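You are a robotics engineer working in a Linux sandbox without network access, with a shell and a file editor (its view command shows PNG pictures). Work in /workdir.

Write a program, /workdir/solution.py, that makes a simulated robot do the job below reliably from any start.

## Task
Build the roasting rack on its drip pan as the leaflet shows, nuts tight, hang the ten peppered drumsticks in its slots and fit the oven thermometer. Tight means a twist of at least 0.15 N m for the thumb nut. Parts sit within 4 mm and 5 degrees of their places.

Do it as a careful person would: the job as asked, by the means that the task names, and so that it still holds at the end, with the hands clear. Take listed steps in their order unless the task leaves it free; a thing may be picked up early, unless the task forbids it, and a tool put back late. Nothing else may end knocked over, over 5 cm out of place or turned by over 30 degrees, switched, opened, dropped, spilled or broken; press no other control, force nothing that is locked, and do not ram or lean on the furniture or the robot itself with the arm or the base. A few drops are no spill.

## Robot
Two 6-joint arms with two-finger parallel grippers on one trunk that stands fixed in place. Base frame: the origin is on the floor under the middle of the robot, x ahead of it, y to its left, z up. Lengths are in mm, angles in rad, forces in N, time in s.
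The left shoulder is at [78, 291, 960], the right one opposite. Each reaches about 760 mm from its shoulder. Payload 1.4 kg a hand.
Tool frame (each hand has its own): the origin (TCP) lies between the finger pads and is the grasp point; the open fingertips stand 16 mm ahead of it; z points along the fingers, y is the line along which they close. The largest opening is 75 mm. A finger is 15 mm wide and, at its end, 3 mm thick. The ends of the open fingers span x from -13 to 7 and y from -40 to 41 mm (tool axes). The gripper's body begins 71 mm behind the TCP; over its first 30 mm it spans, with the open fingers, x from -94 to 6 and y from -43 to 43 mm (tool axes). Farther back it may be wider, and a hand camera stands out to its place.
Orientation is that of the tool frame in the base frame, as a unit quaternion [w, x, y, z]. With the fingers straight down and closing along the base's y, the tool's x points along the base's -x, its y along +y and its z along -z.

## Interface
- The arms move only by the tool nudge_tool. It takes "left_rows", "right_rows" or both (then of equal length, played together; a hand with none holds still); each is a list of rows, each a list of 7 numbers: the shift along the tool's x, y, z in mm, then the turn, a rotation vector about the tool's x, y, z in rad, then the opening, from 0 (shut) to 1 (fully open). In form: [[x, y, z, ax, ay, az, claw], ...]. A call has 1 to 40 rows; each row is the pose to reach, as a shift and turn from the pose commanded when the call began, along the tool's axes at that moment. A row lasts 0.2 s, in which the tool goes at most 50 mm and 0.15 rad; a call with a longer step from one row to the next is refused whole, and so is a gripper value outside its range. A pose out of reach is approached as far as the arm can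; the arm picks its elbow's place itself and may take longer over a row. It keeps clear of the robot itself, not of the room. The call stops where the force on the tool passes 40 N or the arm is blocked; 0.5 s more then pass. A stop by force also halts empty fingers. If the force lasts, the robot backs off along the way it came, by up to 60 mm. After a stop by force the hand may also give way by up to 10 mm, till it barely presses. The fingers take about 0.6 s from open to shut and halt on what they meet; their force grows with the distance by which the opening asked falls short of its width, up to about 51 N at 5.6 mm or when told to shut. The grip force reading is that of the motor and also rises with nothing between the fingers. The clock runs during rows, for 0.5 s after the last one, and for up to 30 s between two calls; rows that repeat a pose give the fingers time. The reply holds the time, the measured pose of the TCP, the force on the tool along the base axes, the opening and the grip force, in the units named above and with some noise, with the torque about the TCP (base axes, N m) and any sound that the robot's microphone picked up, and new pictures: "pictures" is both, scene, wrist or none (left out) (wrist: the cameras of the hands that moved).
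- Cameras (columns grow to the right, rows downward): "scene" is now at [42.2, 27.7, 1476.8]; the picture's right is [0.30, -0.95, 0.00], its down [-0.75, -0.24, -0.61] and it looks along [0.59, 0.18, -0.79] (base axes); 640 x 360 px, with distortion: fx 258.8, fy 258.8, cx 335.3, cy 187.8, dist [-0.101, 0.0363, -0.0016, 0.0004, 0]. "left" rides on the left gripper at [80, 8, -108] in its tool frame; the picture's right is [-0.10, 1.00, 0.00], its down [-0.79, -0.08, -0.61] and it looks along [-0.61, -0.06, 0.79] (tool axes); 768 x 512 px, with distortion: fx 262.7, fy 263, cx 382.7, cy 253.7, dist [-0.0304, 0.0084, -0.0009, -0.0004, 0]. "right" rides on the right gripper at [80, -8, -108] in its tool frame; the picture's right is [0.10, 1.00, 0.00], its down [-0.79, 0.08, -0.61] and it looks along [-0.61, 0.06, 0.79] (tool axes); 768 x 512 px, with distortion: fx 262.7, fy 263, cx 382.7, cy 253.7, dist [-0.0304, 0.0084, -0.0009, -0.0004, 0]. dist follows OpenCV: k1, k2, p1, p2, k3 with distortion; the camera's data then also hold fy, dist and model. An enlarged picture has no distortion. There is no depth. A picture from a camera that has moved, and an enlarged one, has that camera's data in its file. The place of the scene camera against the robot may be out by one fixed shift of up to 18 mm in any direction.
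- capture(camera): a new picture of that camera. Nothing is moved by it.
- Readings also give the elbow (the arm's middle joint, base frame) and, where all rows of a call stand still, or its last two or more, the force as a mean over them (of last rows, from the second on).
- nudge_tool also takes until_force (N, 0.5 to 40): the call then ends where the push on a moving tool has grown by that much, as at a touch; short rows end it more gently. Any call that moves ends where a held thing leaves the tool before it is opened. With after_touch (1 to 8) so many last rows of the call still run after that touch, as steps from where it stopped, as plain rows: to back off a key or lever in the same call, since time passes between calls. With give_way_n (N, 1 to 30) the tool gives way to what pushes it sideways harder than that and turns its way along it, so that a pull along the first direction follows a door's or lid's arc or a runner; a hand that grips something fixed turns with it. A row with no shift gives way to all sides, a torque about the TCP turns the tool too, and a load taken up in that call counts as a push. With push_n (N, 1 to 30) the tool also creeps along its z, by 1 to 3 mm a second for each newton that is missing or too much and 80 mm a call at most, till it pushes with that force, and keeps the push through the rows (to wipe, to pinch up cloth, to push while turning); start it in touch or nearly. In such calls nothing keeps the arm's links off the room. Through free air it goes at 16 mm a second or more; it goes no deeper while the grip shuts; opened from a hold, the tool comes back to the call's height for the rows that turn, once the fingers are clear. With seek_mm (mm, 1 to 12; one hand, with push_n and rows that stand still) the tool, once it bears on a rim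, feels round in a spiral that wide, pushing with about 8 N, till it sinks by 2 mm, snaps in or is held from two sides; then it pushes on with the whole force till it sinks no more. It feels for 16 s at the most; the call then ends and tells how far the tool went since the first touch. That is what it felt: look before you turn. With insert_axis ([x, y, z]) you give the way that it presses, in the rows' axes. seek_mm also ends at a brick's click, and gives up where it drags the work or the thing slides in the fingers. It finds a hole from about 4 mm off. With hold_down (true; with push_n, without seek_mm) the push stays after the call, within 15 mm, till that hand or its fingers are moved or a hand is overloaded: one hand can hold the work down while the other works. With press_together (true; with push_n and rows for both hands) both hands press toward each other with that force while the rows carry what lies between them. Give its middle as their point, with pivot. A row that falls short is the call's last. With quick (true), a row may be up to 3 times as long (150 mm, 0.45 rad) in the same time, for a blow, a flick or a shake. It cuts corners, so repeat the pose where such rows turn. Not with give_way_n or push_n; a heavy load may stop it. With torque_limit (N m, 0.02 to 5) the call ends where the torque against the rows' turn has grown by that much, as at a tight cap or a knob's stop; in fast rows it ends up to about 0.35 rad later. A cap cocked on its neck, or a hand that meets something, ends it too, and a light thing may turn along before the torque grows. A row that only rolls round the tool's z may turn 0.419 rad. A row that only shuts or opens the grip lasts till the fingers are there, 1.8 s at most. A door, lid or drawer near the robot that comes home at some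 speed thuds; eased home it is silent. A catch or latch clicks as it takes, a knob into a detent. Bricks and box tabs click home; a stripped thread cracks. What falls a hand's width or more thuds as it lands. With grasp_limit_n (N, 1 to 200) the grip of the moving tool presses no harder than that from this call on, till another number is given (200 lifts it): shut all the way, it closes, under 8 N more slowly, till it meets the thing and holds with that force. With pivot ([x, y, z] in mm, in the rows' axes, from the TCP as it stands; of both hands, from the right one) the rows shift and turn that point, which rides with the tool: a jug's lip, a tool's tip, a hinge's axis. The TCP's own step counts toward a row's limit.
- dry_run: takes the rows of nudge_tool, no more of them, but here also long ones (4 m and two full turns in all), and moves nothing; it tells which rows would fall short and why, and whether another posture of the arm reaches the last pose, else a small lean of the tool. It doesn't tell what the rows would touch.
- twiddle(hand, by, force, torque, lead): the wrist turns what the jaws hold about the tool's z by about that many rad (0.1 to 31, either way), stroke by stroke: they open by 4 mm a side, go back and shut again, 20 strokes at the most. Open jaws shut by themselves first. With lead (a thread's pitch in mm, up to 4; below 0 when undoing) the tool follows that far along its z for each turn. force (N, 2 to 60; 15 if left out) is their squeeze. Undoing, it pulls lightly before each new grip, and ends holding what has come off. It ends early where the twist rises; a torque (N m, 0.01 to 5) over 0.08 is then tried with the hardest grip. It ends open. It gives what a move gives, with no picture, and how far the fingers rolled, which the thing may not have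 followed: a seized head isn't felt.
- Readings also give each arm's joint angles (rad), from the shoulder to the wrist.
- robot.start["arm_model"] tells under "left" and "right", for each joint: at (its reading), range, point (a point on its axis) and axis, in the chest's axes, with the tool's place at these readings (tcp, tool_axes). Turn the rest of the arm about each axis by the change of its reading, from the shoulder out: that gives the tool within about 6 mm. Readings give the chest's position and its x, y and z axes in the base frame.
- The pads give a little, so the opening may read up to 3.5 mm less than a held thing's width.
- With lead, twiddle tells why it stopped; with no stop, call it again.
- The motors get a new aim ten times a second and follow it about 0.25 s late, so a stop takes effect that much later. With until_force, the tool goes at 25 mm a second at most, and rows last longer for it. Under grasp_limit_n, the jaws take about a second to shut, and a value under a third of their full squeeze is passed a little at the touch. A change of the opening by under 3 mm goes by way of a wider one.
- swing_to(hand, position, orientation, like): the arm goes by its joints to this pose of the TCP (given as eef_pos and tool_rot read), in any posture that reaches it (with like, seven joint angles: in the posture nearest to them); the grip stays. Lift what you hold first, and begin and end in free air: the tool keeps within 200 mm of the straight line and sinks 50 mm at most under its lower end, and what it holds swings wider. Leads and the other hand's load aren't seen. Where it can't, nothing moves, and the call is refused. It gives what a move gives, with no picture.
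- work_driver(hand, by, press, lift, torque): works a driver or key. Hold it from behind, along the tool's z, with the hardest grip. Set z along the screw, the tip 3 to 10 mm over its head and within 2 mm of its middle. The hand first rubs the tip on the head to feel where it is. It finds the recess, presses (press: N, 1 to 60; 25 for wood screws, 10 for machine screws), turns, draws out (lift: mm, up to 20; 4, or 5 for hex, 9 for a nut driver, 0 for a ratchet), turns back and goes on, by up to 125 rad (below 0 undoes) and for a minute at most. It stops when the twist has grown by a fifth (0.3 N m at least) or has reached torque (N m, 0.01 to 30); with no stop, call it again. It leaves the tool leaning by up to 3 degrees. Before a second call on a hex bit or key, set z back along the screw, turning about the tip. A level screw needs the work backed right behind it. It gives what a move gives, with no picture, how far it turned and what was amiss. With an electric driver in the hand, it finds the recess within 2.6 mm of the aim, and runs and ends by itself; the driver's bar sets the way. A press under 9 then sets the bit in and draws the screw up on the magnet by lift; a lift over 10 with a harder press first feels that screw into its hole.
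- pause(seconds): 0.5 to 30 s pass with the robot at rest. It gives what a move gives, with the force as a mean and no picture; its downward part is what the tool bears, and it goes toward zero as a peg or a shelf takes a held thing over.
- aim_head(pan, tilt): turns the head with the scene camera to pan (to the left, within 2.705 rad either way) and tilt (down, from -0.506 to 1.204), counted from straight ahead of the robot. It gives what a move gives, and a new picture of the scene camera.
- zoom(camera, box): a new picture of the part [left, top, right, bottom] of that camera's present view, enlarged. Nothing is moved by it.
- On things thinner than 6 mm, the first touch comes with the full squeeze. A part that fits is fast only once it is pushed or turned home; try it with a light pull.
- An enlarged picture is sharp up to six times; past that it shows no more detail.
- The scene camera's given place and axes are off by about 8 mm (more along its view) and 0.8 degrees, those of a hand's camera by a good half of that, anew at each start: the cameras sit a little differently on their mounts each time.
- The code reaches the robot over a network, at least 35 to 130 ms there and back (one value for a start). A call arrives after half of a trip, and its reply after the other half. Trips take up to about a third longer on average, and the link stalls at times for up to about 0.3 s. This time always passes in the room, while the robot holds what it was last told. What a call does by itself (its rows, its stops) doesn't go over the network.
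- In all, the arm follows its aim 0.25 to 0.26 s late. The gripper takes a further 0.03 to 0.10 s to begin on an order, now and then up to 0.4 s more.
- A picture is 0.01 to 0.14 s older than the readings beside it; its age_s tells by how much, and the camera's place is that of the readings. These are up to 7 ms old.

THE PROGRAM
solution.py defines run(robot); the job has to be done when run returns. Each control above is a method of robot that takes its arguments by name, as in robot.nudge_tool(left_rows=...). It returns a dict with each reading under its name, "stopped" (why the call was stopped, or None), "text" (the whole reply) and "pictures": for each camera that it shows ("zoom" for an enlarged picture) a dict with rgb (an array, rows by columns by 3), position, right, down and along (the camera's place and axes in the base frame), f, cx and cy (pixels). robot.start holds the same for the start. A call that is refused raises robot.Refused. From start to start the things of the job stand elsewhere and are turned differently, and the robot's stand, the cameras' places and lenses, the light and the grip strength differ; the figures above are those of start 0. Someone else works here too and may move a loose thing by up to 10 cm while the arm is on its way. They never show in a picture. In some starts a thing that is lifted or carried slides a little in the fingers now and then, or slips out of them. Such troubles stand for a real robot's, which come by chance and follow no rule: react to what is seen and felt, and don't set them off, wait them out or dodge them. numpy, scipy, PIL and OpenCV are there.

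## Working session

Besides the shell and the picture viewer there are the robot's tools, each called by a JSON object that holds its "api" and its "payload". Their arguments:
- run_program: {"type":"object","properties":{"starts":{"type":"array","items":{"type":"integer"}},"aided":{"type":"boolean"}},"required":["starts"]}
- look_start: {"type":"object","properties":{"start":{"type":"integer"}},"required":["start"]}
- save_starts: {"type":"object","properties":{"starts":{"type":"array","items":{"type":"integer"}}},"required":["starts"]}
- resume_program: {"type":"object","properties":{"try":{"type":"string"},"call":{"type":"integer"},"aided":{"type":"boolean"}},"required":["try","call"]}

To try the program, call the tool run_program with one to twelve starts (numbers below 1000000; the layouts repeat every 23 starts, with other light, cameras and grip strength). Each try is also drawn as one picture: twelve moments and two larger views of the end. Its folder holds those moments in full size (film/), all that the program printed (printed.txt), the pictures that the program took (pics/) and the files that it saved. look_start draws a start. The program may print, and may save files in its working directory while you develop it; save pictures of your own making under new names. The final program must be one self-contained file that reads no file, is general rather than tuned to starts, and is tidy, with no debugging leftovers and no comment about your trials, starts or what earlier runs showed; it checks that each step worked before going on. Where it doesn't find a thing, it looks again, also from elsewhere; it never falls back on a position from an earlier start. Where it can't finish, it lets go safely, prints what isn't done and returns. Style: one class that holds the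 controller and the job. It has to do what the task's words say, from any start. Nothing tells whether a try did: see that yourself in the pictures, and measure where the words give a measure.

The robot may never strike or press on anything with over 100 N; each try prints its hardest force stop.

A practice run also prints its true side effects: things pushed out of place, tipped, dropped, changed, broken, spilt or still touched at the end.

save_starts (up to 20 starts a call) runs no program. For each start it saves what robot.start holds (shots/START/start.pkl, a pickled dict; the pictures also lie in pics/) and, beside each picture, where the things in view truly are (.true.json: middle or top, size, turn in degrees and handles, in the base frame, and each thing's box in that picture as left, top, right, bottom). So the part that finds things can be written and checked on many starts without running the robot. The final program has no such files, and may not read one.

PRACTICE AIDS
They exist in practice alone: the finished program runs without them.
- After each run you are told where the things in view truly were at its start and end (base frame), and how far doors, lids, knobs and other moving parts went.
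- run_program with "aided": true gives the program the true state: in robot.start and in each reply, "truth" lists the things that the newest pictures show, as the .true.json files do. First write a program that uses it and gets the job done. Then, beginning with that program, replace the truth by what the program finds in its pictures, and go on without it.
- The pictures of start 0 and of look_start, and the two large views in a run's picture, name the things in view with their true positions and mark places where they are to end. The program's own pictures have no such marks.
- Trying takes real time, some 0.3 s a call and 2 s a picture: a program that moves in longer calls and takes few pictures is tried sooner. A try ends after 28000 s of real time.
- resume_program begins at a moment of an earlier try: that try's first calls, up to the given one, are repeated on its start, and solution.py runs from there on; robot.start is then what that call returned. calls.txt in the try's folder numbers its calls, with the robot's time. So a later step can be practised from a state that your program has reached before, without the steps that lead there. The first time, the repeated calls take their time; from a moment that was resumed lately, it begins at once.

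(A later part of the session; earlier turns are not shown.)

```bash
cd /workdir/src; cat a_geo.py b_vis.py
```

```text
"""Builds the drumstick roaster: legs, plate, thumb nuts, drumsticks and thermometer.

All places are kept in the site frame: its origin lies on the floor under the middle of the drip
pan, x runs along the pan away from the robot and z points up. Lengths are in mm, angles in rad.
Every hand picture is matched to the edges of the kit, which keeps a model of each arm's errors
up to date; moves are planned through that model against boxes that stand for the things around.
"""
from contextlib import suppress
from types import SimpleNamespace as Record

import cv2
import numpy as np
from scipy.sparse.csgraph import dijkstra
from scipy.spatial.transform import Rotation

DEG = np.pi / 180
UP = np.array([0., 0., 1.])
HANDS = ("left", "right")

# The arm: six joints, mirrored so that both arms share one set of equations.
MIRROR = {"left": -1, "right": 1}
SHOULDER = {"left": np.array([60., 300., 960.]), "right": np.array([60., -300., 960.])}
JOINT_AXES = (2, 1, 1, 1, 0, 2)
JOINT_OFFSETS = np.array([[0, 0, 0], [20, 0, 0], [0, 0, 264], [-60, 0, 245], [0, 0, 74], [0, 0, 0.]])
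TOOL_OFFSET = np.array([44, 0, 166.3])
FOREARM, FOREARM_BEND = np.hypot(60, 245), np.arctan2(60, 245)
JOINT_LOW = np.array([-2.583, -1.535, FOREARM_BEND + 0.2, -1.535, -1.535, -2.059])
JOINT_HIGH = np.array([2.583, 2.059, 3.054, 1.535, 1.535, 2.059])
LINK_MASSES = ((1, 1.47, (0, 0, 132)), (2, 0.98, (-30, 0, 122)), (3, 0.47, (0, 0, 37)),
               (4, 0.4, (0, 0, 20)), (5, 0.5, (5, 0, 85)))
FULL_OPENING, JAW_ROOM, REGRASP_COST = 75.0, 16.0, 1.5
CAMERA_AXIS = np.array([-0.61, 0, 0.79])

# The arm's errors, as (usual value, spread). Per joint, in degrees: offset, sag per N m, slack
# that gravity takes up, slack behind the motor, and a part that changes from pose to pose.
# Then the shift of the shoulder, and the shift and turn of the camera on its mount.
ERROR_PRIOR = np.hstack([
    np.array([[0, -0.7, 0.7, 0.7, 0, 0], [1.0, 0.8, 0.8, 2.5, 1.5, 2.5]]) * DEG,
    np.array([[0, 0.07, -0.05, 0.5, 1, 0], [0, 0.02, 0.15, 0.3, 1.5, 0]]) * DEG,
    np.array([[0, 0, 0, 0.12, 0.15, 0.6], [0, 0, 0, 0.1, 0.25, 0.5]]) * DEG,
    np.array([[-0.14, -0.07, -0.03, -0.03, -0.1, -0.07], [0.04, 0.04, 0.03, 0.03, 0.04, 0.04]]) * DEG,
    np.array([[0, 0, 0, 0, 0, 0], [0.07, 0.06, 0.08, 0.12, 0.15, 0.2]]) * DEG,
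    [[0, 0, 0], [14, 12, 7]],
    [[0, 0, 0], [4, 4, 4]],
    np.array([[0, 0, 0], [0.5, 0.5, 0.5]]) * DEG])
PASSING, SHOULDER_SHIFT, MOUNT = slice(24, 30), slice(30, 33), slice(33, 39)

# Postures for measuring them: degrees aside from the pan, reach, height, and the lean, roll and tilt of the hand.
VIEWPOINTS = np.array([[0, 330, 1010, 5, 0, 0], [25, 380, 990, 12, 55, 0], [-5, 330, 990, 5, -50, 0],
                       [15, 470, 985, 40, 10, 0], [30, 330, 980, 0, 20, 25], [0, 400, 985, 20, -10, -20]])
HEAD = np.array([20., 0, 1480])

# The kit.
TABLE_TOP, MAT_TOP, PAN_FLOOR, PAN_RIM, SOCKET_TOP = 740.0, 749.8, 754.0, 768.8, 779.1
MAT_HALF, PAN_HALF, PLATE_HALF = (170, 440), (166.5, 92.5), (158, 70)
CORNERS = np.array([[143., 45], [143, -45], [-143, 45], [-143, -45]])
LEG_HALF, LEG_LENGTH, STUD_LENGTH = 6.0, 150.0, 16.0
PLATE_THICKNESS, BOSS_RADIUS, BOSS_HEIGHT = 3.0, 12.0, 27.0
PLATE_TOP = PAN_FLOOR + LEG_LENGTH + PLATE_THICKNESS
SLOTS, SLOT_SEAT = np.array([108., 54, 0, -54, -108]), 44.5
KNUCKLE, STEM_LENGTH = 8.0, 68.0
THREAD_LENGTH, NUT_OPENING = 6.3, 39.0
TABLE = (-210, -590), (350, 520)
MAT_COLOUR = np.array([1.61, 1, 0.96])

# Turning a nut: the squeeze in N, the twist in N m at which to stop, and the angle of a step.
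RUNNING_TURN, SEATING_TURN, FINAL_TURN = (10, 0.25, 0.2), (14, 0.2, 0.07), (25, 0.3, 0.035)
PLACE_TOLERANCE, ATTEMPTS = 2.8, 5


def frame(origin=(0, 0, 0), axes=np.eye(3)):
    """Pose matrices from origins and axes, of which either may be a stack."""
    origin, axes = np.asarray(origin, float), np.asarray(axes, float)
    pose = np.zeros(np.broadcast_shapes(origin.shape[:-1], axes.shape[:-2]) + (4, 4))
    pose[..., :3, :3], pose[..., :3, 3], pose[..., 3, 3] = axes, origin, 1
    return pose


def inverse(pose):
    return np.linalg.inv(pose)


def placed(pose, points):
    return np.asarray(points, float) @ np.swapaxes(pose[..., :3, :3], -1, -2) + pose[..., None, :3, 3]


def turn(vector):
    vector = np.array(vector, float)
    return Rotation.from_rotvec(vector.reshape(-1, 3)).as_matrix().reshape(vector.shape + (3,))


def turn_of(axes):
    return Rotation.from_matrix(axes).as_rotvec()


def spin(axis, angle):
    """Turns about the x, y or z axis."""
    i, j = (axis + 1) % 3, (axis + 2) % 3
    axes = np.zeros(np.shape(angle) + (3, 3))
    axes[..., axis, axis] = 1
    axes[..., i, i] = axes[..., j, j] = np.cos(angle)
    axes[..., j, i], axes[..., i, j] = np.sin(angle), -np.sin(angle)
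    return axes


def shifted(pose, shift):
    return frame(pose[..., :3, 3] + shift, pose[..., :3, :3])


def nudged(pose, change):
    """The pose shifted, and turned about its own origin, along the outer axes."""
    return frame(pose[:3, 3] + change[:3], turn(change[3:6]) @ pose[:3, :3])


def difference(goal, pose):
    return np.r_[goal[:3, 3] - pose[:3, 3], turn_of(goal[:3, :3] @ pose[:3, :3].T)]


def between(start, goal, count):
    change = difference(goal, start)
    return np.array([nudged(start, change * k / count) for k in range(1, count + 1)])


def pointing(heading, lean):
    """Tool axes with level jaws: the fingers point down, leant forward along the heading."""
    return spin(2, heading) @ spin(1, np.pi - np.asarray(lean))


def heading_of(tool):
    return np.arctan2(-tool[0, 1], tool[1, 1])


def unit(vectors):
    return vectors / np.maximum(np.linalg.norm(vectors, axis=-1, keepdims=True), 1e-9)


def grid(*values):
    return [column.ravel() for column in np.meshgrid(*values, indexing="ij")]


def link_frames(joints):
    """The frames of the six links and the tool, from the shoulder."""
    frames, pose = [], np.eye(4)
    for k in range(6):
        pose = pose @ frame(JOINT_OFFSETS[k], spin(JOINT_AXES[k], joints[..., k]))
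        frames.append(pose)
    return frames + [pose @ frame(TOOL_OFFSET)]


def joints_for(tool):
    """The joint angles for tool poses given from the shoulder; NaN where out of reach."""
    wrist = tool[..., :3, 3] - tool[..., :3, :3] @ TOOL_OFFSET
    swing = np.arctan2(wrist[..., 1], wrist[..., 0])
    axes = spin(2, -swing) @ tool[..., :3, :3]
    pitch = (np.arctan2(axes[..., 0, 2], axes[..., 2, 2]) + np.pi / 4) % (2 * np.pi) - np.pi / 4
    out = np.hypot(wrist[..., 0], wrist[..., 1]) - 20 - 74 * np.sin(pitch)
    height = wrist[..., 2] - 74 * np.cos(pitch)
    cosine = (out ** 2 + height ** 2 - 264 ** 2 - FOREARM ** 2) / (2 * 264 * FOREARM)
    bend = np.arccos(np.where(np.abs(cosine) <= 1, cosine, np.nan))
    upper = np.arctan2(out, height) - np.arctan2(FOREARM * np.sin(bend), 264 + FOREARM * cosine)
    elbow = bend + FOREARM_BEND
    return np.stack([swing, upper, elbow, pitch - upper - elbow, -np.arcsin(np.clip(axes[..., 1, 2], -1, 1)),
                     np.arctan2(axes[..., 1, 0], axes[..., 1, 1])], -1)


def joint_margin(joints):
    return np.nan_to_num(np.minimum(joints - JOINT_LOW, JOINT_HIGH - joints).min(-1), nan=-1)


def gravity_torques(joints, load):
    frames = link_frames(joints)
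    torques = np.zeros(joints.shape)
    for link, mass, centre in LINK_MASSES + ((6, load, (0, 0, 0)),):
        centre = placed(frames[link], [centre])[..., 0, :]
        for k in range(min(link, 5) + 1):
            moment = np.cross(centre - frames[k][..., :3, 3], -9.81e-3 * mass * UP)
            torques[..., k] += (moment * frames[k][..., :3, JOINT_AXES[k]]).sum(-1)
    return torques


def friction_play(torques):
    """How far each joint trails its command while it moves."""
    return np.array([3, 4.5, 6, 8, 8, 7]) * 1e-3 + np.abs(torques) * np.array([0, 0.9, 0.9, 1.5, 0, 0]) * 1e-3


def load_lead(joints, load):
    """How far a load pulls each joint from its command."""
    return (gravity_torques(joints, 0) - gravity_torques(joints, load)) / np.array([150, 150, 130, 80, 40, 40])


def balls_along(start, end, radius, count):
    return np.c_[np.linspace(start, end, count), np.full(count, radius)]


def gripper_balls(hand, opening):
    """Balls (x, y, z, radius) that fill the hand, in the tool frame."""
    balls = []
    for z, thickness, back, count in ((14, 3.4, -5, 3), (8, 4, -10, 3), (2, 5, -16, 4), (-5, 7, -22, 4),
                                      (-13, 9, -29, 4), (-22, 13, -37, 4), (-33, 18, -50, 4), (-52, 32, -92, 4)):
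        radius = thickness / 2
        for y in (-opening / 2 - radius, opening / 2 + radius):
            balls.append(balls_along((6 - radius, y, z), (back + radius, y, z), radius, count))
    balls += [balls_along((-80, y, -84), (-8, y, -84), 17, 4) for y in (-30, 0, 30)]
    balls += [balls_along((-44, 0, -112), (-44, 0, -166), 32, 3), balls_along((-4, 0, -120), (64, 0, -120), 9, 6),
              [[85, -8 * MIRROR[hand], -116, 17]]]
    return np.vstack(balls)


ARM_BALLS = ((2, balls_along((-55, 0, 30), (-60, 0, 245), 42, 5)),
             (3, np.array([[0, 0, 37, 38], [-58, 0, 74, 40], [-20, 0, 74, 36]])))


def box(pose, half, radius=0.0):
    """An obstacle: a box of these half sizes, swollen by a radius."""
    extent = np.abs(pose[:3, :3]) @ half + radius
    return Record(into=inverse(pose), half=np.array(half, float), radius=radius, low=pose[:3, 3] - extent, high=pose[:3, 3] + extent)


def corners_of(low, high):
    return np.array(grid(*zip(low, high)), float).T


def block(low, high, pose=np.eye(4)):
    low, high = np.array(low, float), np.array(high, float)
    return box(pose @ frame((low + high) / 2), (high - low) / 2)


def robot_boxes(chest):
    """The trunk and the neck, from a pose midway between the shoulders."""
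    return [box(chest @ frame((-60, 0, -260)), (140, 380, 270)), box(chest @ frame((-60, 0, 240)), (90, 60, 400))]


def distances(points, boxes, most=75.0):
    """From each point, of a list or a stack of lists, to the nearest box."""
    nearest = np.full(points.shape[:-1], most)
    lists = points.reshape(-1, *points.shape[-2:])
    low, high = lists.min(0, initial=1e4) - most, lists.max(0, initial=-1e4) + most
    for each in boxes:
        near = ((high > each.low) & (low < each.high)).all(1)
        if near.any():
            excess = np.abs(points[..., near, :] @ each.into[:3, :3].T + each.into[:3, 3]) - each.half
            outside, deepest = np.maximum(excess, 0), np.maximum(np.maximum(excess[..., 0], excess[..., 1]), excess[..., 2])
            gap = np.sqrt(np.einsum("...i,...i", outside, outside)) + np.minimum(deepest, 0) - each.radius
            nearest[..., near] = np.minimum(nearest[..., near], gap)
    return nearest


def in_sight(eye, points, boxes):
    """Which points no box hides from the eye."""
    if not len(boxes):
        return np.ones(len(points), bool)
    into, reach = np.array([each.into for each in boxes]), np.array([[each.half + each.radius] for each in boxes])
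    start = placed(into, [eye])
    span = placed(into, points) - start + 1e-9
    first, second = (-reach - start) / span, (reach - start) / span
    enter, leave = np.minimum(first, second).max(2), np.maximum(first, second).min(2)
    return ~((enter < leave) & (leave > 0) & (enter < 1 - 4 / np.linalg.norm(span, axis=2))).any(0)

# Edges are arrays of rows (x, y, z, and the edge's direction there).

def line_edges(start, end, count):
    start, end = np.array(start, float), np.array(end, float)
    along = (np.arange(count)[:, None] + 0.5) / count
    return np.hstack([start + (end - start) * along, np.tile((end - start) / np.linalg.norm(end - start), (count, 1))])


def polygon_edges(corners, z, step):
    corners = np.c_[corners, np.full(len(corners), z)]
    return np.vstack([line_edges(a, b, max(1, round(np.linalg.norm(b - a) / step)))
                      for a, b in zip(corners, np.roll(corners, -1, 0))])


def arc_edges(centre, radius, angles):
    outward = np.c_[np.cos(angles), np.sin(angles), np.zeros(len(angles))]
    return np.hstack([centre + radius * outward, np.cross(UP, outward)])


def ring_edges(centre, radius, count):
    return arc_edges(centre, radius, np.arange(count) * 2 * np.pi / count)


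def rectangle_edges(centre, half, step, rounding=0):
    """The anticlockwise outline of a level rectangle."""
    edges = []
    for k in range(4):
        a, b = half if k % 2 == 0 else half[::-1]
        side = [line_edges((a, rounding - b, 0), (a, b - rounding, 0), max(2, round(2 * (b - rounding) / step)))]
        if rounding:
            side.append(arc_edges((a - rounding, b - rounding, 0), rounding, np.array([15, 45, 75]) * DEG))
        edges.append(edges_at(frame(centre, spin(2, k * np.pi / 2)), np.vstack(side)))
    return np.vstack(edges)


def edges_at(pose, edges):
    return np.concatenate([placed(pose, edges[:, :3]), edges[:, 3:] @ np.swapaxes(pose[..., :3, :3], -1, -2)], -1)


def faces(eye, edges):
    """For an anticlockwise level outline: where the wall under it faces the eye."""
    return ((eye - edges[:, :3]) * np.cross(edges[:, 3:], UP)).sum(1) > 0


def plate_outline(step):
    """The plate's top face, with its middle at the origin."""
    side = [(-158, -70)]
    for x in SLOTS[::-1]:
        side += [(x - 13.5, -70), (x - 9, -62), (x - 9, -34), (x + 9, -34), (x + 9, -62), (x + 13.5, -70)]
    side = np.array(side + [(158, -70)])
    return polygon_edges(np.vstack([side, -side]), 0, step)


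def camera_pose(picture):
    axes = np.array([picture["right"], picture["down"], picture["along"]], float).T
    return frame(picture["position"], Rotation.from_matrix(axes).as_matrix())


def make_view(picture, pose, gains=1.0):
    """An undistorted picture with its camera, and a soft copy with these gains on its colours."""
    image, focal = np.ascontiguousarray(picture["rgb"]), picture["f"]
    centre = np.array([picture["cx"], picture["cy"]], float)
    if picture.get("dist") is not None:
        ideal = np.array([[focal, 0, centre[0]], [0, focal, centre[1]], [0, 0, 1]])
        lens = ideal.copy()
        lens[1, 1] = picture.get("fy", focal)
        image = cv2.undistort(image, lens, np.array(picture["dist"], float), None, ideal)
    return Record(image=image, soft=cv2.GaussianBlur(image * np.float32(gains), (0, 0), 0.8), focal=focal, centre=centre,
                  pose=pose, scale=max(1, focal / 263) ** 0.7, mask=np.zeros(image.shape[:2], np.uint8))


def project(view, points):
    local = (points - view.pose[:3, 3]) @ view.pose[:3, :3]
    return view.centre + view.focal * local[..., :2] / np.maximum(local[..., 2:], 1e-3)


def sample(image, pixels):
    flat = np.clip(pixels, -9, 9999).reshape(-1, 2).astype(np.float32)
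    rows = np.resize(flat, (len(flat) // 1000 + 1, 1000, 2))
    values = cv2.remap(image, rows, None, cv2.INTER_LINEAR, borderMode=cv2.BORDER_REPLICATE)
    return values.reshape((-1,) + image.shape[2:])[:len(flat)].reshape(pixels.shape[:-1] + image.shape[2:])


def in_view(view, pixels, border=3):
    height, width = view.image.shape[:2]
    inside = ((pixels > border) & (pixels < np.array([width, height]) - 1 - border)).all(-1)
    return inside if view.mask is None else inside & (sample(view.mask, pixels) == 0)


def project_edges(view, edges):
    """The pixels of edges, and unit normals that point to their right as seen in the picture."""
    pixels = project(view, edges[..., :3])
    along = project(view, edges[..., :3] + 0.3 * edges[..., 3:]) - pixels
    return pixels, unit(along)[..., ::-1] * [-1, 1]


def thinned(view, edges):
    """The edges in view, without those that crowd together in the picture."""
    pixels = project(view, edges[:, :3])
    first = np.unique(pixels // 5, axis=0, return_index=True)[1]
    return edges[first[in_view(Record(image=view.image, mask=None), pixels[first], -40)]]


def match_edges(view, edges, reach):
    """For each edge, the strongest step in colour within reach of it."""
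    reach = np.ceil(reach * view.scale)
    pixels, normals = project_edges(view, edges)
    seen = in_view(view, pixels, reach + 2)
    offsets = np.arange(-reach - 1, reach + 1.01, 0.5)
    across = pixels[:, None] + offsets[:, None] * normals[:, None]
    profile = sum(sample(view.soft, across + k * normals[:, None, ::-1] * [1, -1]) for k in (-1.5, 0, 1.5)) / 3
    steps, offsets = np.linalg.norm(profile[:, 2:] - profile[:, :-2], axis=2), offsets[1:-1]
    best = np.clip(np.argmax(steps * np.exp(-0.5 * (offsets / reach) ** 2), 1), 1, len(offsets) - 2)
    before, peak, after = (steps[np.arange(len(best)), best + k] for k in (-1, 0, 1))
    offset = offsets[best] + 0.5 * np.clip(0.5 * (before - after) / np.minimum(before - 2 * peak + after, -1e-6), -1, 1)
    return pixels + normals * offset[:, None], normals, seen, seen & (peak > 4) & (np.abs(offset) < reach - 0.5)


def fit_edges(views, shape, spread, reaches=(6, 3, 2), start=None):
    """Finds the parameters at which shape(parameters, view) lies on the edges in the views.

    The spread is that of the parameters about zero, as deviations or as a covariance."""
    spread = np.asarray(spread, float)
    covariance = spread if spread.ndim == 2 else np.diag(spread ** 2)
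    prior, probes = np.linalg.inv(covariance), np.diag(np.sqrt(np.diag(covariance)) * 1e-3)
    values = np.zeros(len(prior)) if start is None else np.array(start, float)
    for reach in reaches:
        matches = [match_edges(view, shape(values, view), reach) for view in views]

        def misses(at):
            return np.concatenate([((project(view, shape(at, view)[:, :3]) - pixels) * normals).sum(1)[found] / view.scale
                                   for view, (pixels, normals, _, found) in zip(views, matches)])

        miss = misses(values)
        slopes = np.array([(misses(values + probe) - miss) / probe.sum() for probe in probes]).T
        step = np.zeros(len(values))
        for width in np.geomspace(reach / 2, max(0.3, reach / 6), 6):
            weights = 1 / (1 + ((miss + slopes @ step) / width) ** 2) / (0.1 + len(miss) / 200)
            information = slopes.T @ (slopes * weights[:, None])
            step = -np.linalg.solve(information + prior, slopes.T @ (weights * miss) + prior @ values)
        values = values + step
    hits = int((np.abs(miss + slopes @ step) < 0.9).sum())
    return Record(values=values, covariance=np.linalg.inv(information + prior), hits=hits,
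                  share=hits / max(1, sum(match[2].sum() for match in matches)))


def redness(view):
    """A picture that is light on the mat, and dark on wood, which is more yellow, and on grey."""
    return 500 * np.clip(cv2.GaussianBlur(np.log(view.soft + 10) @ np.float32([1, -2, 1]), (0, 0), 1), 0.1, 0.3)[..., None]


def finger_edges(opening):
    """The outline of both fingers as the hand's camera sees it, in the tool frame."""
    edges = np.vstack([line_edges((6.3, 2.3, 15), (7, 7.4, -14.4), 10)[:-1], line_edges((7, 7.4, -14.4), (8.2, 23.5, -54.7), 12)[1:-3],
                       line_edges((7, 0.25, 14.8), (-5.6, -0.3, 16.2), 4), line_edges((-5.6, -0.3, 16.2), (-41, 1.2, -25), 14)[1:],
                       [[6.1, 1.8, 15.4, 0, 1, 0]]]) + [0, opening / 2, 0, 0, 0, 0]
    return np.vstack([edges, edges * [1, -1, 1, 1, -1, 1]])


def edge_field(image, blur):
    """Where a picture has steps in colour, and their direction as a doubled angle."""
    down, across = np.gradient(image, axis=(0, 1))
    strength = (down ** 2 + across ** 2).sum(2) + 64
    field = np.dstack([(across ** 2 - down ** 2).sum(2) / strength, 2 * (across * down).sum(2) / strength])
    return cv2.GaussianBlur(field, (0, 0), blur)


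def edge_scores(view, field, edges):
    """For stacks of edges: how much of each stack lies along steps in colour."""
    scores = []
    for part in np.array_split(edges, len(edges) // 2000 + 1):
        pixels, normals = project_edges(view, part)
        doubled = np.stack([normals[..., 0] ** 2 - normals[..., 1] ** 2, 2 * normals[..., 0] * normals[..., 1]], -1)
        scores.append(((sample(field, pixels) * doubled).sum(-1) * in_view(view, pixels)).mean(-1))
    return np.concatenate(scores)


def cover(mask, view, centres, radii):
    """Marks what these balls hide."""
    depths = (centres - view.pose[:3, 3]) @ view.pose[:3, 2]
    for pixel, radius in zip(project(view, centres[depths > 0]), (view.focal * radii / np.maximum(depths, 30))[depths > 0]):
        cv2.circle(mask, tuple(int(v) for v in np.clip(pixel, -5000, 5000)), int(radius), 255, -1)
    return mask
```

```bash
cd /workdir/src; cat c_parts.py
```

```text
# The parts. Each has its z axis along its length, pointing up once it is fitted.

def leg_edges(eye, step):
    corners = np.array([[1, 1], [-1, 1], [-1, -1], [1, -1]]) * LEG_HALF
    edges = [line_edges((*corner, 0), (*corner, LEG_LENGTH), int(30 / step) + 2) for corner in corners
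             if ((eye[:2] - corner) * corner > 0).any()]
    for z, shows in ((0, eye[2] < 0), (LEG_LENGTH, eye[2] > LEG_LENGTH)):
        end = rectangle_edges((0, 0, z), (LEG_HALF, LEG_HALF), step)
        edges.append(end[faces(eye, end) | shows])
    tip = LEG_LENGTH + STUD_LENGTH
    stud = turned_edges(((LEG_LENGTH + 2, 2.9), (tip, 2.9)), eye, step, ((tip, 2.9),))
    return np.vstack(edges + [stud])


def turned_edges(profile, eye, step, rings):
    """What shows from the eye of a turned shape: the outline of its (height, radius) profile, and these rings."""
    heights, radii = np.array(profile, float).T
    edges = [np.zeros((0, 6))] + [ring_edges((0, 0, z), radius, int(6 * radius / step) + 4) for z, radius in rings]
    for (low, inner), (high, outer) in zip(profile, profile[1:]):
        cosine = (inner + (eye[2] - low) * (outer - inner) / max(high - low, 1e-3)) / max(np.hypot(*eye[:2]), 1e-3)
        if high - low > 1 and abs(cosine) < 1:
            for angle in np.arctan2(eye[1], eye[0]) + np.array([-1, 1]) * np.arccos(cosine):
                outward = np.array([np.cos(angle), np.sin(angle), 0])
                edges.append(line_edges(inner * outward + low * UP, outer * outward + high * UP, int((high - low) / step) + 1))
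    edges = np.vstack(edges)
    sight = eye - edges[:, :3]
    passed = edges[:, None, :3] + (sight / np.linalg.norm(sight, axis=1)[:, None])[:, None] * np.geomspace(1.5, 110, 22)[:, None]
    width = np.interp(passed[..., 2], heights, radii, left=0, right=0)
    hidden = (np.hypot(passed[..., 0], passed[..., 1]) < width - 0.3) & (passed[..., 2] < heights[-1] - 0.1)
    return edges[~hidden.any(1)]


def turned(profile, rings, flatness=1.0):
    """The outline function of a turned shape, which may be flattened along its x axis."""
    sizes = np.array([flatness, 1, 1])
    return lambda eye, step: turned_edges(profile, eye / sizes, step, rings) * np.tile(sizes, 2)


def plate_edges(eye, step):
    outline = plate_outline(3 * step)
    boss = turned_edges(((0, BOSS_RADIUS), (BOSS_HEIGHT, BOSS_RADIUS)), eye, step, ((BOSS_HEIGHT, BOSS_RADIUS),))
    return np.vstack([outline[~faces(eye, outline)], boss] + [ring_edges((*corner, 0), 4, 10) for corner in CORNERS])


def golden(colour):
    return colour[..., 2] < 0.42 * colour[..., 1]


def grey(colour):
    return (colour[..., 1] > 0.85 * colour[..., 0]) & (colour[..., 2] > 0.85 * colour[..., 1])


def pale(colour):
    bright = colour[..., 1] > 0.6 * np.percentile(colour[..., 1], 99)
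    return bright & (colour[..., 1] > 0.75 * colour[..., 0]) & (colour[..., 2] > 0.73 * colour[..., 1])


def red(colour):
    return (colour[..., 1] < 0.75 * colour[..., 0]) & (colour[..., 2] > 0.8 * colour[..., 1])


def holds_on(solids, grips, spins=(0,)):
    """Ways to hold a part, as tool poses in its frame, in runs of leans from 0 to 350 degrees.

    A grip is: which solid, the height on the axis, the width there, how far ahead of the TCP it lies, and a cost."""
    rows, about, lean = grid(np.arange(len(grips)), np.array(spins) * DEG, np.arange(0, 360, 10) * DEG)
    solid, height, width, depth, cost = np.array(grips, float)[rows].T
    tools = frame(height[:, None] * UP, pointing(about, lean)) @ frame(-depth[:, None] * UP)
    for k, tool in enumerate(tools):
        balls = gripper_balls("left", width[k] + 3)
        others = [box(frame((0, 0, z)), half, radius) for j, (z, half, radius) in enumerate(solids) if j != solid[k]]
        own = [box(frame((0, 0, z)), half, radius) for z, half, radius in solids]
        centres = placed(tool, balls[:, :3])
        gaps = np.where(balls[:, 2] < -60, distances(centres, own) - 4, distances(centres, others)) - balls[:, 3]
        cost[k] += np.inf if gaps.min() < 2 else 0
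    return Record(tools=tools, heights=height, widths=width, costs=cost)


def kind_of(name, solids, grips=((0, 0, 0, 0, 0),), spins=(0,), **traits):
    usual = dict(count=1, alike=24, landmark=0, squeeze=200, lift=40, play=0.04, depth=16, hover=16)
    return Record(name=name, solids=solids, holds=holds_on(solids, grips, spins), **{**usual, **traits})


# outline: its edges as seen from a place. solids: swollen boxes (height of the middle, half sizes, swelling).
# tint: a colour that makes up the share 'tinted' within reach of the height 'middle' on its axis; busy: the reach
# within which it shows edges. rests: the tilts, in degrees, at which it can lie, with the height of that middle and
# the headings that look different; wobble: how far off such a tilt it may be. alike: into how many like sectors a
# turn about its axis falls. landmark: one in how many of its edges helps to place a camera while it is loose.
# squeeze and lift: the force and the height with which it is picked up; play: how far it may turn in the fingers.
# depth: how far it slips into its place; hover: the gap from which it is lined up. doubt: the spread of its pose once it is in its place.
LEG = kind_of("leg", count=4, outline=leg_edges, solids=((75, (6, 6, 75), 0.5), (156, (0, 0, 7), 2)),
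              tint=grey, middle=148, reach=6, tinted=0.2, busy=5, landmark=1,
              rests=((0, 148, range(0, 90, 15)), (90, 6, range(0, 360, 5))), wobble=0.008, alike=4,
              grips=((0, 115, 12, 6, 0), (0, 100, 12, 11, 0.5)), weight=0.15, lift=56,
              depth=SOCKET_TOP - PAN_FLOOR, hover=24, doubt=(1.2, 1.2, 2, 0.008, 0.008, 0.02))
PLATE = kind_of("plate", outline=plate_edges, solids=((-1.5, (156, 68, 0), 2), (12, (0, 0, 4), 12)),
                tint=grey, middle=0, reach=60, tinted=0.75, busy=8, landmark=1,
                rests=((0, 14, range(0, 180, 3)),), wobble=0.008, alike=2,
                grips=((1, 16, 24, 6, 0),), spins=range(0, 180, 45), weight=0.8, doubt=(0.7, 0.7, 2, 0.012, 0.012, 0.005))
NUT = kind_of("nut", count=4, solids=((7.5, (4, 4, 0), 8),),
              outline=turned(((0, 7), (5, 7), (5, 11.7), (14, 11.7), (15, 11)), ((0, 3.2), (0, 7), (5.5, 11.7), (15, 11), (15, 3.2))),
              tint=golden, middle=10, reach=10, tinted=0.06, busy=8,
              rests=((0, 10, [0]), (90, 12, range(0, 360, 20)), (180, 5, [0]), (43, 12, range(0, 360, 20))), wobble=0.04,
              grips=((0, 10, 24, 9, 0), (0, 10, 24, 11.5, 0.6), (0, 10, 24, 14, 1.5)), weight=0.03,
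              depth=6.7, doubt=(0.6, 0.6, 1.5, 0.003, 0.003, 0.01))
DRUMSTICK = kind_of("drumstick", count=10,
                    outline=turned(((-114, 8), (-108, 16.7), (-98, 21.4), (-86, 23.4), (-74, 22.2), (-62, 18.7), (-48, 14), (-34, 9.5),
                                    (-22, 7.4), (-8, 6.9), (-1, 7), (0, 11), (3.5, 14.2), (11.7, 14.2), (16, 10.5)),
                                   ((-114, 8), (0, 11), (16, 10.5)), 0.855),
                    solids=((8, (4, 4, 0), 9), (-20, (0, 0, 16), 7), (-55, (0, 0, 5), 15), (-86, (0, 0, 5), 22)),
                    tint=pale, middle=-80, reach=12, tinted=0.5, busy=16, landmark=5,
                    rests=((93, 18.5, range(0, 360, 6)),), wobble=0.02,
                    grips=((0, KNUCKLE, 28, 8, 0),), weight=0.1, squeeze=4.5, lift=6, play=0.12, doubt=(2.5, 2.5, 0.4, 0.012, 0.012, 0.25))
THERMOMETER = kind_of("thermometer", solids=((33, (0, 0, 31), 2.5), (73, (13, 13, 0), 7)),
                      outline=turned(((0, 0.5), (4, 2), (66, 2), (68, 22), (80, 22)), ((68, 22), (80, 22))),
                      tint=grey, middle=73, reach=22, tinted=0.05, busy=14,
                      rests=((72, 23, range(0, 360, 8)), (90, 22, range(0, 360, 8)), (180, 7, [0]), (63, 28, range(0, 360, 8)),
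                             (160, 13, range(0, 360, 30))), wobble=0.05,
                      grips=((1, 74, 44, 6, 0), (1, 74, 44, 12, 0.8), (0, 45, 4, 9, 0.5), (0, 20, 4, 9, 1)), weight=0.04, lift=80,
                      depth=STEM_LENGTH, hover=12, doubt=(0.8, 0.8, 2.5, 0.02, 0.02, 0.01))
POST = kind_of("post", outline=turned(((0, 12), (70, 12)), ((70, 12), (70, 3.5))), solids=((32, (3, 3, 28), 10),),
               tint=red, middle=68, reach=8, tinted=0.3, busy=8, landmark=3, rests=((0, 68, [0]),), wobble=0.005)

# The leaflet's steps: each part with its place on the pan.
STEPS = ([(LEG, (*corner, PAN_FLOOR)) for corner in CORNERS] + [(PLATE, (0, 0, PLATE_TOP))]
         + [(NUT, (*corner, PLATE_TOP)) for corner in CORNERS]
         + [(DRUMSTICK, (x, y, PLATE_TOP)) for y in (SLOT_SEAT, -SLOT_SEAT) for x in SLOTS]
         + [(THERMOMETER, (0, 0, PLATE_TOP + BOSS_HEIGHT - STEM_LENGTH))])


def resting_spread(kind):
    return np.diag([3.5, 3.5, 1.0, kind.wobble, kind.wobble, 0.07]) ** 2


def part_edges(kind, pose, eye, step):
    return edges_at(pose, kind.outline(placed(inverse(pose), [eye])[0], step))


def part_boxes(kind, pose):
    return [box(pose @ frame((0, 0, z)), half, radius) for z, half, radius in kind.solids]


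def part_balls(kind, pose):
    balls = []
    for z, half, radius in kind.solids:
        slim = max(half[:2]) < 8
        spans = [np.zeros(1) if slim and axis < 2 else np.linspace(-size, size, int(np.ceil(size / (6 if slim else 14))) + 1)
                 for axis, size in enumerate(half)]
        centres = placed(pose, np.array(grid(*spans)).T + z * UP)
        balls.append(np.c_[centres, np.full(len(centres), radius + slim * 1.2 * half[0])])
    return np.vstack(balls)


def surroundings(kind, pose, margin):
    """Points that enclose a part, with a margin."""
    balls = part_balls(kind, pose)
    return (balls[:, None, :3] + np.vstack([np.eye(3), -np.eye(3)]) * (balls[:, None, 3:] + margin)).reshape(-1, 3)


def knuckle_of(poses):
    return poses[..., :3, 3] + KNUCKLE * poses[..., :3, 2]


def hanging(knuckles, across):
    """The poses of drumsticks that swing down from their knuckles about these axes."""
    forward = unit(np.cross(across, UP))
    axes = np.stack([forward, across, np.cross(forward, across)], -1)
    return frame(knuckles - KNUCKLE * axes[..., 2], axes)


def knuckle_holds(knuckles, headings, leans):
    return frame(knuckles, pointing(headings, leans)) @ frame((0, 0, -8))


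def nut_holds(nut, headings, lean):
    """Tool poses round an upright nut, at which the fingertips stay just above its underside."""
    return frame(nut[:3, 3] + (5 + 7 * np.cos(lean) + 8 * np.sin(lean)) * UP, pointing(headings, lean)) @ frame((2, 0, -9))


def middle_of(kind, poses):
    return poses[..., :3, 3] + kind.middle * poses[..., :3, 2]


def posed(kind, middles, axes):
    return frame(middles - kind.middle * axes[..., 2], axes)


def moved_about_middle(kind, pose, change):
    return posed(kind, middle_of(kind, pose) + change[..., :3], turn(change[..., 3:]) @ pose[..., :3, :3])


def pose_scores(view, field, kind, poses, step=5):
    """How well the part, at each of these poses, explains edges in the view."""
    eyes = ((view.pose[:3, 3] - poses[:, :3, 3])[:, None] @ poses[:, :3, :3])[:, 0]
    sectors = np.round(5 * eyes / np.linalg.norm(eyes, axis=1)[:, None]) @ [1, 16, 256]
    scores = np.zeros(len(poses))
    for sector in np.unique(sectors):
        group = sectors == sector
        scores[group] = edge_scores(view, field, edges_at(poses[group], kind.outline(eyes[group].mean(0), step)))
    return scores


def fit_part(views, kind, pose, spread, boxes=(), reaches=(5, 3, 2)):
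    """Fits a part's pose, of which the spread is given about its middle, to its edges in the views."""
    outlines = {}
    for view in views:
        edges = kind.outline(placed(inverse(pose), [view.pose[:3, 3]])[0], 2.5)
        outlines[id(view)] = edges[in_sight(view.pose[:3, 3], placed(pose, edges[:, :3]), boxes)]
    fit = fit_edges(views, lambda change, view: edges_at(moved_about_middle(kind, pose, change), outlines[id(view)]), spread, reaches)
    fit.pose = moved_about_middle(kind, pose, fit.values)
    return fit


def apart(kind, poses, scores, gap, most):
    """The best poses, no two of which are alike."""
    ends = np.hstack([middle_of(kind, poses), 30 * poses[:, :3, 2]])
    chosen, scores = [], scores.copy()
    while len(chosen) < most and scores.max(initial=-1) > 0:
        chosen.append(np.argmax(scores))
        scores[np.linalg.norm(ends - ends[chosen[-1]], axis=1) < gap] = -1
    return poses[chosen]


def search(view, kind, spots, rests, random, most):
    """Parts that rest in these ways at any of these spots on the ground, as fits, the best first."""
    if not len(spots):
        return []
    scale = view.focal / np.median(np.linalg.norm(spots - view.pose[:3, 3], axis=1))
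    field, shown = edge_field(view.soft, max(1, 0.9 * scale)), view.mask == 0
    tinted = cv2.GaussianBlur((kind.tint(view.soft + 4) & shown).astype(np.float32), (0, 0), kind.reach * scale / 2)
    busy = cv2.GaussianBlur(np.linalg.norm(field, axis=2) * shown, (0, 0), kind.busy * scale)
    likely = ((tinted > kind.tinted) & (busy > 0.03 + 0.5 / kind.busy)).astype(np.uint8)
    poses = []
    for tilt, height, headings in rests:
        pixels = project(view, spots + height * UP)
        middles = spots[(sample(likely, pixels) > 0) & in_view(view, pixels)] + height * UP
        poses += [posed(kind, middles, spin(2, heading * DEG) @ spin(1, tilt * DEG)) for heading in headings]
    poses = np.concatenate(poses)
    if not len(poses):
        return []
    poses = apart(kind, poses, pose_scores(view, edge_field(view.soft, 2 * scale), kind, poses, 9), 14, 6 * most + 24)
    for size in (1, 0.5):
        tried = moved_about_middle(kind, poses[:, None], size * random.normal(size=(len(poses), 40, 6)) * [2, 2, 0, 0, 0, 0.05])
        scores = pose_scores(view, field, kind, tried.reshape(-1, 4, 4)).reshape(-1, 40)
        poses = tried[np.arange(len(poses)), scores.argmax(1)]
    fits = [fit_part([view], kind, pose, resting_spread(kind), (), (3, 2, 2)) for pose in apart(kind, poses, scores.max(1), 10, 2 * most + 6)]
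    for fit in fits:
        fit.score = pose_scores(view, field, kind, fit.pose[None], 2.5)[0]
    return sorted(fits, key=lambda fit: -fit.score)


def refit(view, kind, pose, spread, boxes, random):
    """Fits a part that should be near a pose, also if it is some way off."""
    fit = fit_part([view], kind, pose, spread, boxes)
    for stages in (((2, 3), (0.8, 2), (0.4, 1.2)), ((5, 5), (2, 3), (0.8, 2), (0.4, 1.2))):
        if fit.share < 0.85:
            changes = np.zeros((1, 6))
            for size, blur in stages:
                changes = changes[random.integers(len(changes), size=800)] + size * random.multivariate_normal(np.zeros(6), spread, 800)
                scores = pose_scores(view, edge_field(view.soft, blur * view.scale), kind, moved_about_middle(kind, pose, changes))
                changes = changes[np.argsort(-scores)[:20]]
            second = fit_part([view], kind, moved_about_middle(kind, pose, changes[0]), 2 * spread, boxes, (4, 3, 2))
            fit = second if second.share > fit.share + 0.07 else fit
    return fit


def finger_boxes(opening):
    """The fingers, in the tool frame."""
    return [block((back, side * (opening / 2 + 1) - (side < 0) * thick, low), (7, side * (opening / 2 + 1) + (side > 0) * thick, high))
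            for side in (-1, 1) for low, high, back, thick in ((0, 15, -12, 3), (-15, 0, -25, 6), (-40, -15, -45, 12))]


UNSEEN = ("ground", "pan", "leaflet", "robot", "unexplored")
FIXTURES = UNSEEN + ("holders", "sockets")
```

```bash
cd /workdir/src; cat d_arm.py
```

```text
class Trouble(Exception):
    """A step that did not work."""


class RackBuilder:
    def __init__(self, robot):
        self.robot, self.troubles = robot, (Trouble, robot.Refused)
        self.random = np.random.default_rng(1)
        self.site = np.eye(4)
        self.pan = np.eye(4)
        self.head_error = np.eye(4)
        self.gains = {camera: np.ones(3) for camera in HANDS + ("scene",)}
        self.obstacles = {}
        self.parts = []
        self.vain_spots = []
        self.arms = {hand: Record(errors=ERROR_PRIOR[0].copy(), covariance=np.diag(ERROR_PRIOR[1] ** 2),
                                  opening=FULL_OPENING, part=None, hold=None, direction=np.zeros(6),
                                  trim=np.zeros((2, 6)), seen_at=None, in_step=True) for hand in HANDS}
        self.note(robot.start)
        for hand, arm in self.arms.items():
            arm.command = arm.read
            arm.mount = inverse(arm.read) @ camera_pose(robot.start["pictures"][hand])

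    # The arms' readings, and where the arms truly are

    def call(self, control, **arguments):
        return self.note(getattr(self.robot, control)(**arguments))

    def note(self, reply):
        for hand, arm in self.arms.items():
            if hand + "_eef_pos" in reply:
                axes = Rotation.from_quat(np.roll(reply[hand + "_tool_rot"], -1)).as_matrix()
                arm.read = frame(reply[hand + "_eef_pos"], axes)
                arm.width = reply[hand + "_gripper_width"]
                arm.force, arm.torque = np.array(reply[hand + "_ft_force"]), np.array(reply[hand + "_wrist_torque"])
        return reply

    def load(self, hand):
        part = self.arms[hand].part
        return 0.0 if part is None else part.kind.weight

    def held(self, hand, tools=None):
        """The held part's pose, now or at these tool poses."""
        arm = self.arms[hand]
        tools = self.tool(hand) if tools is None else tools
        return hanging(knuckle_of(tools @ arm.hold), tools[..., :3, 1]) if arm.part.kind is DRUMSTICK else tools @ arm.hold

    def motor_joints(self, hand):
        return joints_for(shifted(self.arms[hand].read, -SHOULDER[hand]))

    def lead(self, hand):
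        """How far each joint's command is ahead of the joint."""
        return joints_for(shifted(self.arms[hand].command, -SHOULDER[hand])) - self.motor_joints(hand)

    def joint_errors(self, hand, joints, lead, errors=None):
        errors = self.arms[hand].errors if errors is None else errors
        offset, sag, slack, lag, passing = errors[:30].reshape(5, 6)
        torques = gravity_torques(joints, self.load(hand))
        return offset + passing + sag * torques + slack * np.tanh(torques / 0.1) + lag * np.tanh(lead / 0.003)

    def joints(self, hand, errors=None):
        joints = self.motor_joints(hand)
        return joints + self.joint_errors(hand, joints, self.lead(hand), errors)

    def shoulder(self, hand, errors=None):
        errors = self.arms[hand].errors if errors is None else errors
        return inverse(self.site) @ frame(SHOULDER[hand] + errors[SHOULDER_SHIFT])

    def tool(self, hand, errors=None):
        return self.shoulder(hand, errors) @ link_frames(self.joints(hand, errors))[-1]

    def camera(self, hand, errors=None):
        errors = self.arms[hand].errors if errors is None else errors
        return self.tool(hand, errors) @ nudged(self.arms[hand].mount, errors[MOUNT])

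    def solve(self, hand, poses):
        return joints_for(inverse(self.shoulder(hand)) @ poses)

    def margin(self, hand, joints):
        return np.minimum(joint_margin(joints), joint_margin(joints - self.arms[hand].errors[:6]))

    # Planning

    def boxes(self, skip=()):
        """The things around, without the fixtures of these names and without these parts."""
        boxes = [each for name, group in self.obstacles.items() if name not in skip for each in group]
        for part in self.parts:
            if part.pose is not None and not any(part is other for other in skip):
                boxes += part_boxes(part.kind, part.pose)
        return boxes

    def clearance(self, hand, joints, boxes, opening, graded=False):
        """For each set of joint angles: the least gap between the boxes and the arm with its load.

        Graded, the load is left out, and a gap counts for less the farther it is from the fingertips."""
        frames, part = self.shoulder(hand) @ np.array(link_frames(joints)), self.arms[hand].part
        groups = [(frames[link], balls) for link, balls in ARM_BALLS + ((6, gripper_balls(hand, opening)),)]
        if part is not None and not graded:
            groups.append((self.held(hand, frames[6]), part_balls(part.kind, np.eye(4))))
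        centres = np.concatenate([placed(poses, balls[:, :3]) for poses, balls in groups], -2)
        gaps = distances(centres, boxes) - np.concatenate([balls[:, 3] for _, balls in groups])
        if graded:
            gaps /= 1 + np.minimum(np.linalg.norm(centres - placed(frames[6], [(0, 0, 12)]), axis=-1), 200) / 70
        return gaps.min(-1)

    def strain(self, hand, ways, boxes, opening, least=2.0):
        """How tight each way, a stack of tool poses, is for the arm; infinite where it cannot be taken."""
        joints = self.solve(hand, ways)
        margin = self.margin(hand, joints).min(-1)
        room = np.where(margin > 0.07, 8.0, -1)
        for k in range(ways.shape[1]):
            left = np.flatnonzero(room > least)
            for some in np.array_split(left, len(left) // 500 + 1) if len(left) else ():
                room[some] = np.minimum(room[some], self.clearance(hand, joints[some, k], boxes, opening, graded=True))
        awkward = 0.25 * np.abs(joints[:, 0, 4:]).sum(1) + 2 * np.exp(-np.maximum(margin, 0) / 0.12)
        return np.where(room > least, 6 / np.maximum(room, 0.5) + awkward, np.inf)

    def route(self, hand, goal):
        """Corner points, as joint angles, of a free way to the goal."""
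        lever = np.array([450, 450, 400, 250, 170, 110])
        ends = np.array([self.joints(hand), goal])
        around = self.boxes(), max(self.arms[hand].opening, self.arms[hand].width)
        tightness = self.clearance(hand, ends, *around) - 1.5

        def free(joints):
            away = np.linalg.norm((joints[:, None] - ends) * lever, axis=2)
            return self.clearance(hand, joints, *around) > np.minimum(16, (tightness + 0.06 * away).min(1))

        def passable(a, b):
            return free(np.linspace(a, b, int(np.linalg.norm((b - a) * lever) / 18) + 3)).all()

        if passable(*ends):
            return ends
        scatter = self.random.normal(size=(400, 6)) * self.random.choice([40, 80, 160], (400, 1)) / lever
        nodes = ends[0] + (ends[1] - ends[0]) * np.clip(self.random.uniform(-0.4, 1.4, (400, 1)), 0, 1) + scatter
        tools = link_frames(np.linspace(*ends, 5))[-1]
        lifts = np.array([(back, up) for back in (0, 50) for up in (25, 50, 90, 130, 170, 220)])
        lifted = shifted(tools[:, None], lifts[:, 1:] * UP - lifts[:, :1] * tools[:, None, :3, 2])
        nodes = np.vstack([joints_for(lifted.reshape(-1, 4, 4)), nodes])
        nodes = nodes[self.margin(hand, nodes) > 0.07]
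        nodes = np.vstack([ends, nodes[free(nodes)]])
        lengths = np.linalg.norm((nodes[:, None] - nodes) * lever, axis=2) + 40
        checked = set()
        for _ in range(400):
            previous = dijkstra(lengths, indices=1, return_predecessors=True)[1]
            way = [0]
            while way[-1] > 1 or len(way) == 1:
                way.append(previous[way[-1]])
            if way[-1] != 1:
                break
            for a, b in zip(way, way[1:]):
                if (a, b) not in checked and not passable(nodes[a], nodes[b]):
                    lengths[a, b] = lengths[b, a] = np.inf
                    break
                checked.add((a, b))
            else:
                return nodes[way]
        raise Trouble("no free way for the %s arm" % hand)

    # Moving

    def send(self, hand, commands, **options):
        """Plays commanded tool poses, given in the base frame."""
        arm = self.arms[hand]
        limit = np.array([48, 0.145]) * (3 if options.get("quick") else 1)
        poses = [arm.command]
        for pose in commands:
            step = np.linalg.norm(difference(pose, poses[-1]).reshape(2, 3), axis=1)
            poses.extend(between(poses[-1], pose, int((step / limit).max()) + 1))
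        poses, reply = np.array(poses[1:]), None
        while len(poses):
            relative = inverse(arm.command) @ poses[:40]
            turns = turn_of(relative[:, :3, :3])
            count = np.argmax(np.r_[np.linalg.norm(turns, axis=1) > 2.8, True])
            rows = np.c_[relative[:, :3, 3], turns, np.full(len(turns), arm.opening / FULL_OPENING)][:count]
            reply = self.call("nudge_tool", **{hand + "_rows": rows.tolist()}, **options)
            arm.command, poses = poses[count - 1], poses[count:]
            if reply["stopped"] or "short" in reply["text"]:
                arm.command, arm.in_step = arm.read, False
                break
        return reply

    def follow(self, hand, path, learn=True, opening=None, **options):
        """Goes along true joint angles, leading each joint by its friction and its errors; an opening is set first."""
        arm = self.arms[hand]
        if np.isnan(path).any():
            raise Trouble("a way leaves the %s arm's reach" % hand)
        if not arm.in_step:
            self.get_in_step(hand)
        start = last = self.joints(hand)
        directions = []
        for joints in path:
            moving = np.abs(joints - last) > 4e-4
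            arm.direction, last = np.where(moving, np.sign(joints - last), arm.direction), np.where(moving, joints, last)
            directions.append(arm.direction)
        directions = np.array(directions)
        motors = path - self.joint_errors(hand, path - arm.errors[:6], directions)
        motors += directions * friction_play(gravity_torques(motors, self.load(hand))) + load_lead(motors, self.load(hand))
        motors += np.where(directions > 0, arm.trim[1], arm.trim[0])
        commands = list(shifted(link_frames(motors)[-1], SHOULDER[hand]))
        if opening not in (None, arm.opening):
            arm.opening, commands = opening, [arm.command] + commands
        reply = self.send(hand, commands, **options)
        if reply["stopped"] and "torque_limit" not in options:
            raise Trouble("the %s arm was stopped: %s" % (hand, reply["stopped"]))
        if learn and arm.in_step:
            miss = np.clip(path[-1] - self.joints(hand), -0.02, 0.02) * (np.abs(path - start).max(0) > 4e-4)
            arm.trim[(arm.direction > 0).astype(int), np.arange(6)] += 0.3 * miss
            arm.trim = np.clip(arm.trim, -0.03, 0.03)
        return reply

    def get_in_step(self, hand):
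        """After a stop the commanded pose is unknown; this sets it anew."""
        arm = self.arms[hand]
        joints, sign = self.motor_joints(hand), MIRROR[hand]
        like = [sign * joints[0], joints[1], 0, joints[2], joints[3], sign * joints[4] + np.pi / 2, sign * joints[5]]
        pose = arm.read
        try:
            self.call("swing_to", hand=hand, position=pose[:3, 3].tolist(), like=[float(v) for v in like],
                      orientation=np.roll(Rotation.from_matrix(pose[:3, :3]).as_quat(), 1).tolist())
            arm.command, arm.in_step = pose, True
        except self.robot.Refused:
            arm.in_step = False

    def travel(self, hand, goal, pace=1.0):
        """Takes the tool to a pose, or the arm to joint angles, through free air."""
        goal = goal if goal.ndim == 1 else self.solve(hand, goal)
        if self.margin(hand, goal) < 0.02:
            raise Trouble("a pose is out of the %s arm's reach" % hand)
        corners, path = self.route(hand, goal), []
        for a, b in zip(corners, corners[1:]):
            tools = link_frames(np.linspace(a, b, 9))[-1]
            steps = np.array([np.linalg.norm(difference(*pair).reshape(2, 3), axis=1) for pair in zip(tools, tools[1:])])
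            count = int(8 * (steps / [44, 0.13]).max() / pace) + 1
            shares = np.r_[0.4, np.arange(1, count) + 0.2, count, count + 0.4] / (count + 0.4)
            path.extend(a + (b - a) * shares[:, None])
        self.follow(hand, np.array(path + path[-1:]))

    def glide(self, hand, goal):
        """Goes along a straight line if that is free, which keeps the jaws level."""
        joints = self.solve(hand, between(self.tool(hand), goal, 16))
        if self.margin(hand, joints).min() > 0.03 and self.clearance(hand, joints, self.boxes(), self.arms[hand].width).min() > 2:
            self.slide(hand, goal, step=24)
        else:
            self.travel(hand, goal, pace=0.6)

    def slide(self, hand, goal, step=12.0, learn=True, **options):
        """Takes the tool along a straight line."""
        start = self.tool(hand)
        length, angle = np.linalg.norm(difference(goal, start).reshape(2, 3), axis=1)
        path = self.solve(hand, between(start, goal, int(max(length, angle * 300) / step) + 1))
        if self.margin(hand, path)[-1] < 0:
            raise Trouble("a line leaves the %s arm's reach" % hand)
        return self.follow(hand, np.vstack([path[0] + 0.7 * (self.joints(hand) - path[0]), path]), learn, **options)

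    def settle(self, hand, goal, tolerance=1.0, tips=((0, 0, 10),), tries=4, height=1.0):
        """Corrects the pose until these points of the tool are where the goal has them."""
        for attempt in range(tries + 1):
            miss = np.linalg.norm((placed(goal, tips) - placed(self.tool(hand), tips)) * [1, 1, height], axis=1).max()
            if miss < tolerance or attempt == tries:
                return miss
            self.slide(hand, goal)

    def set_jaws(self, hand, opening, force=None):
        """Opens the jaws to a width, or shuts them with a force; returns the width that they reach."""
        arm = self.arms[hand]
        arm.opening = float(np.clip(opening, 0, FULL_OPENING))
        self.send(hand, [arm.command], **({} if force is None else {"grasp_limit_n": force}))
        return arm.width

    def park(self, but=None):
        """Takes the arms out of the way, but for one."""
        for hand in HANDS:
            resting = np.array([-MIRROR[hand] * 1.1, -0.1, 1.55, 1.1, 0, 0])
            if hand != but and np.abs(self.joints(hand) - resting).max() > 0.15:
                self.travel(hand, resting)
```

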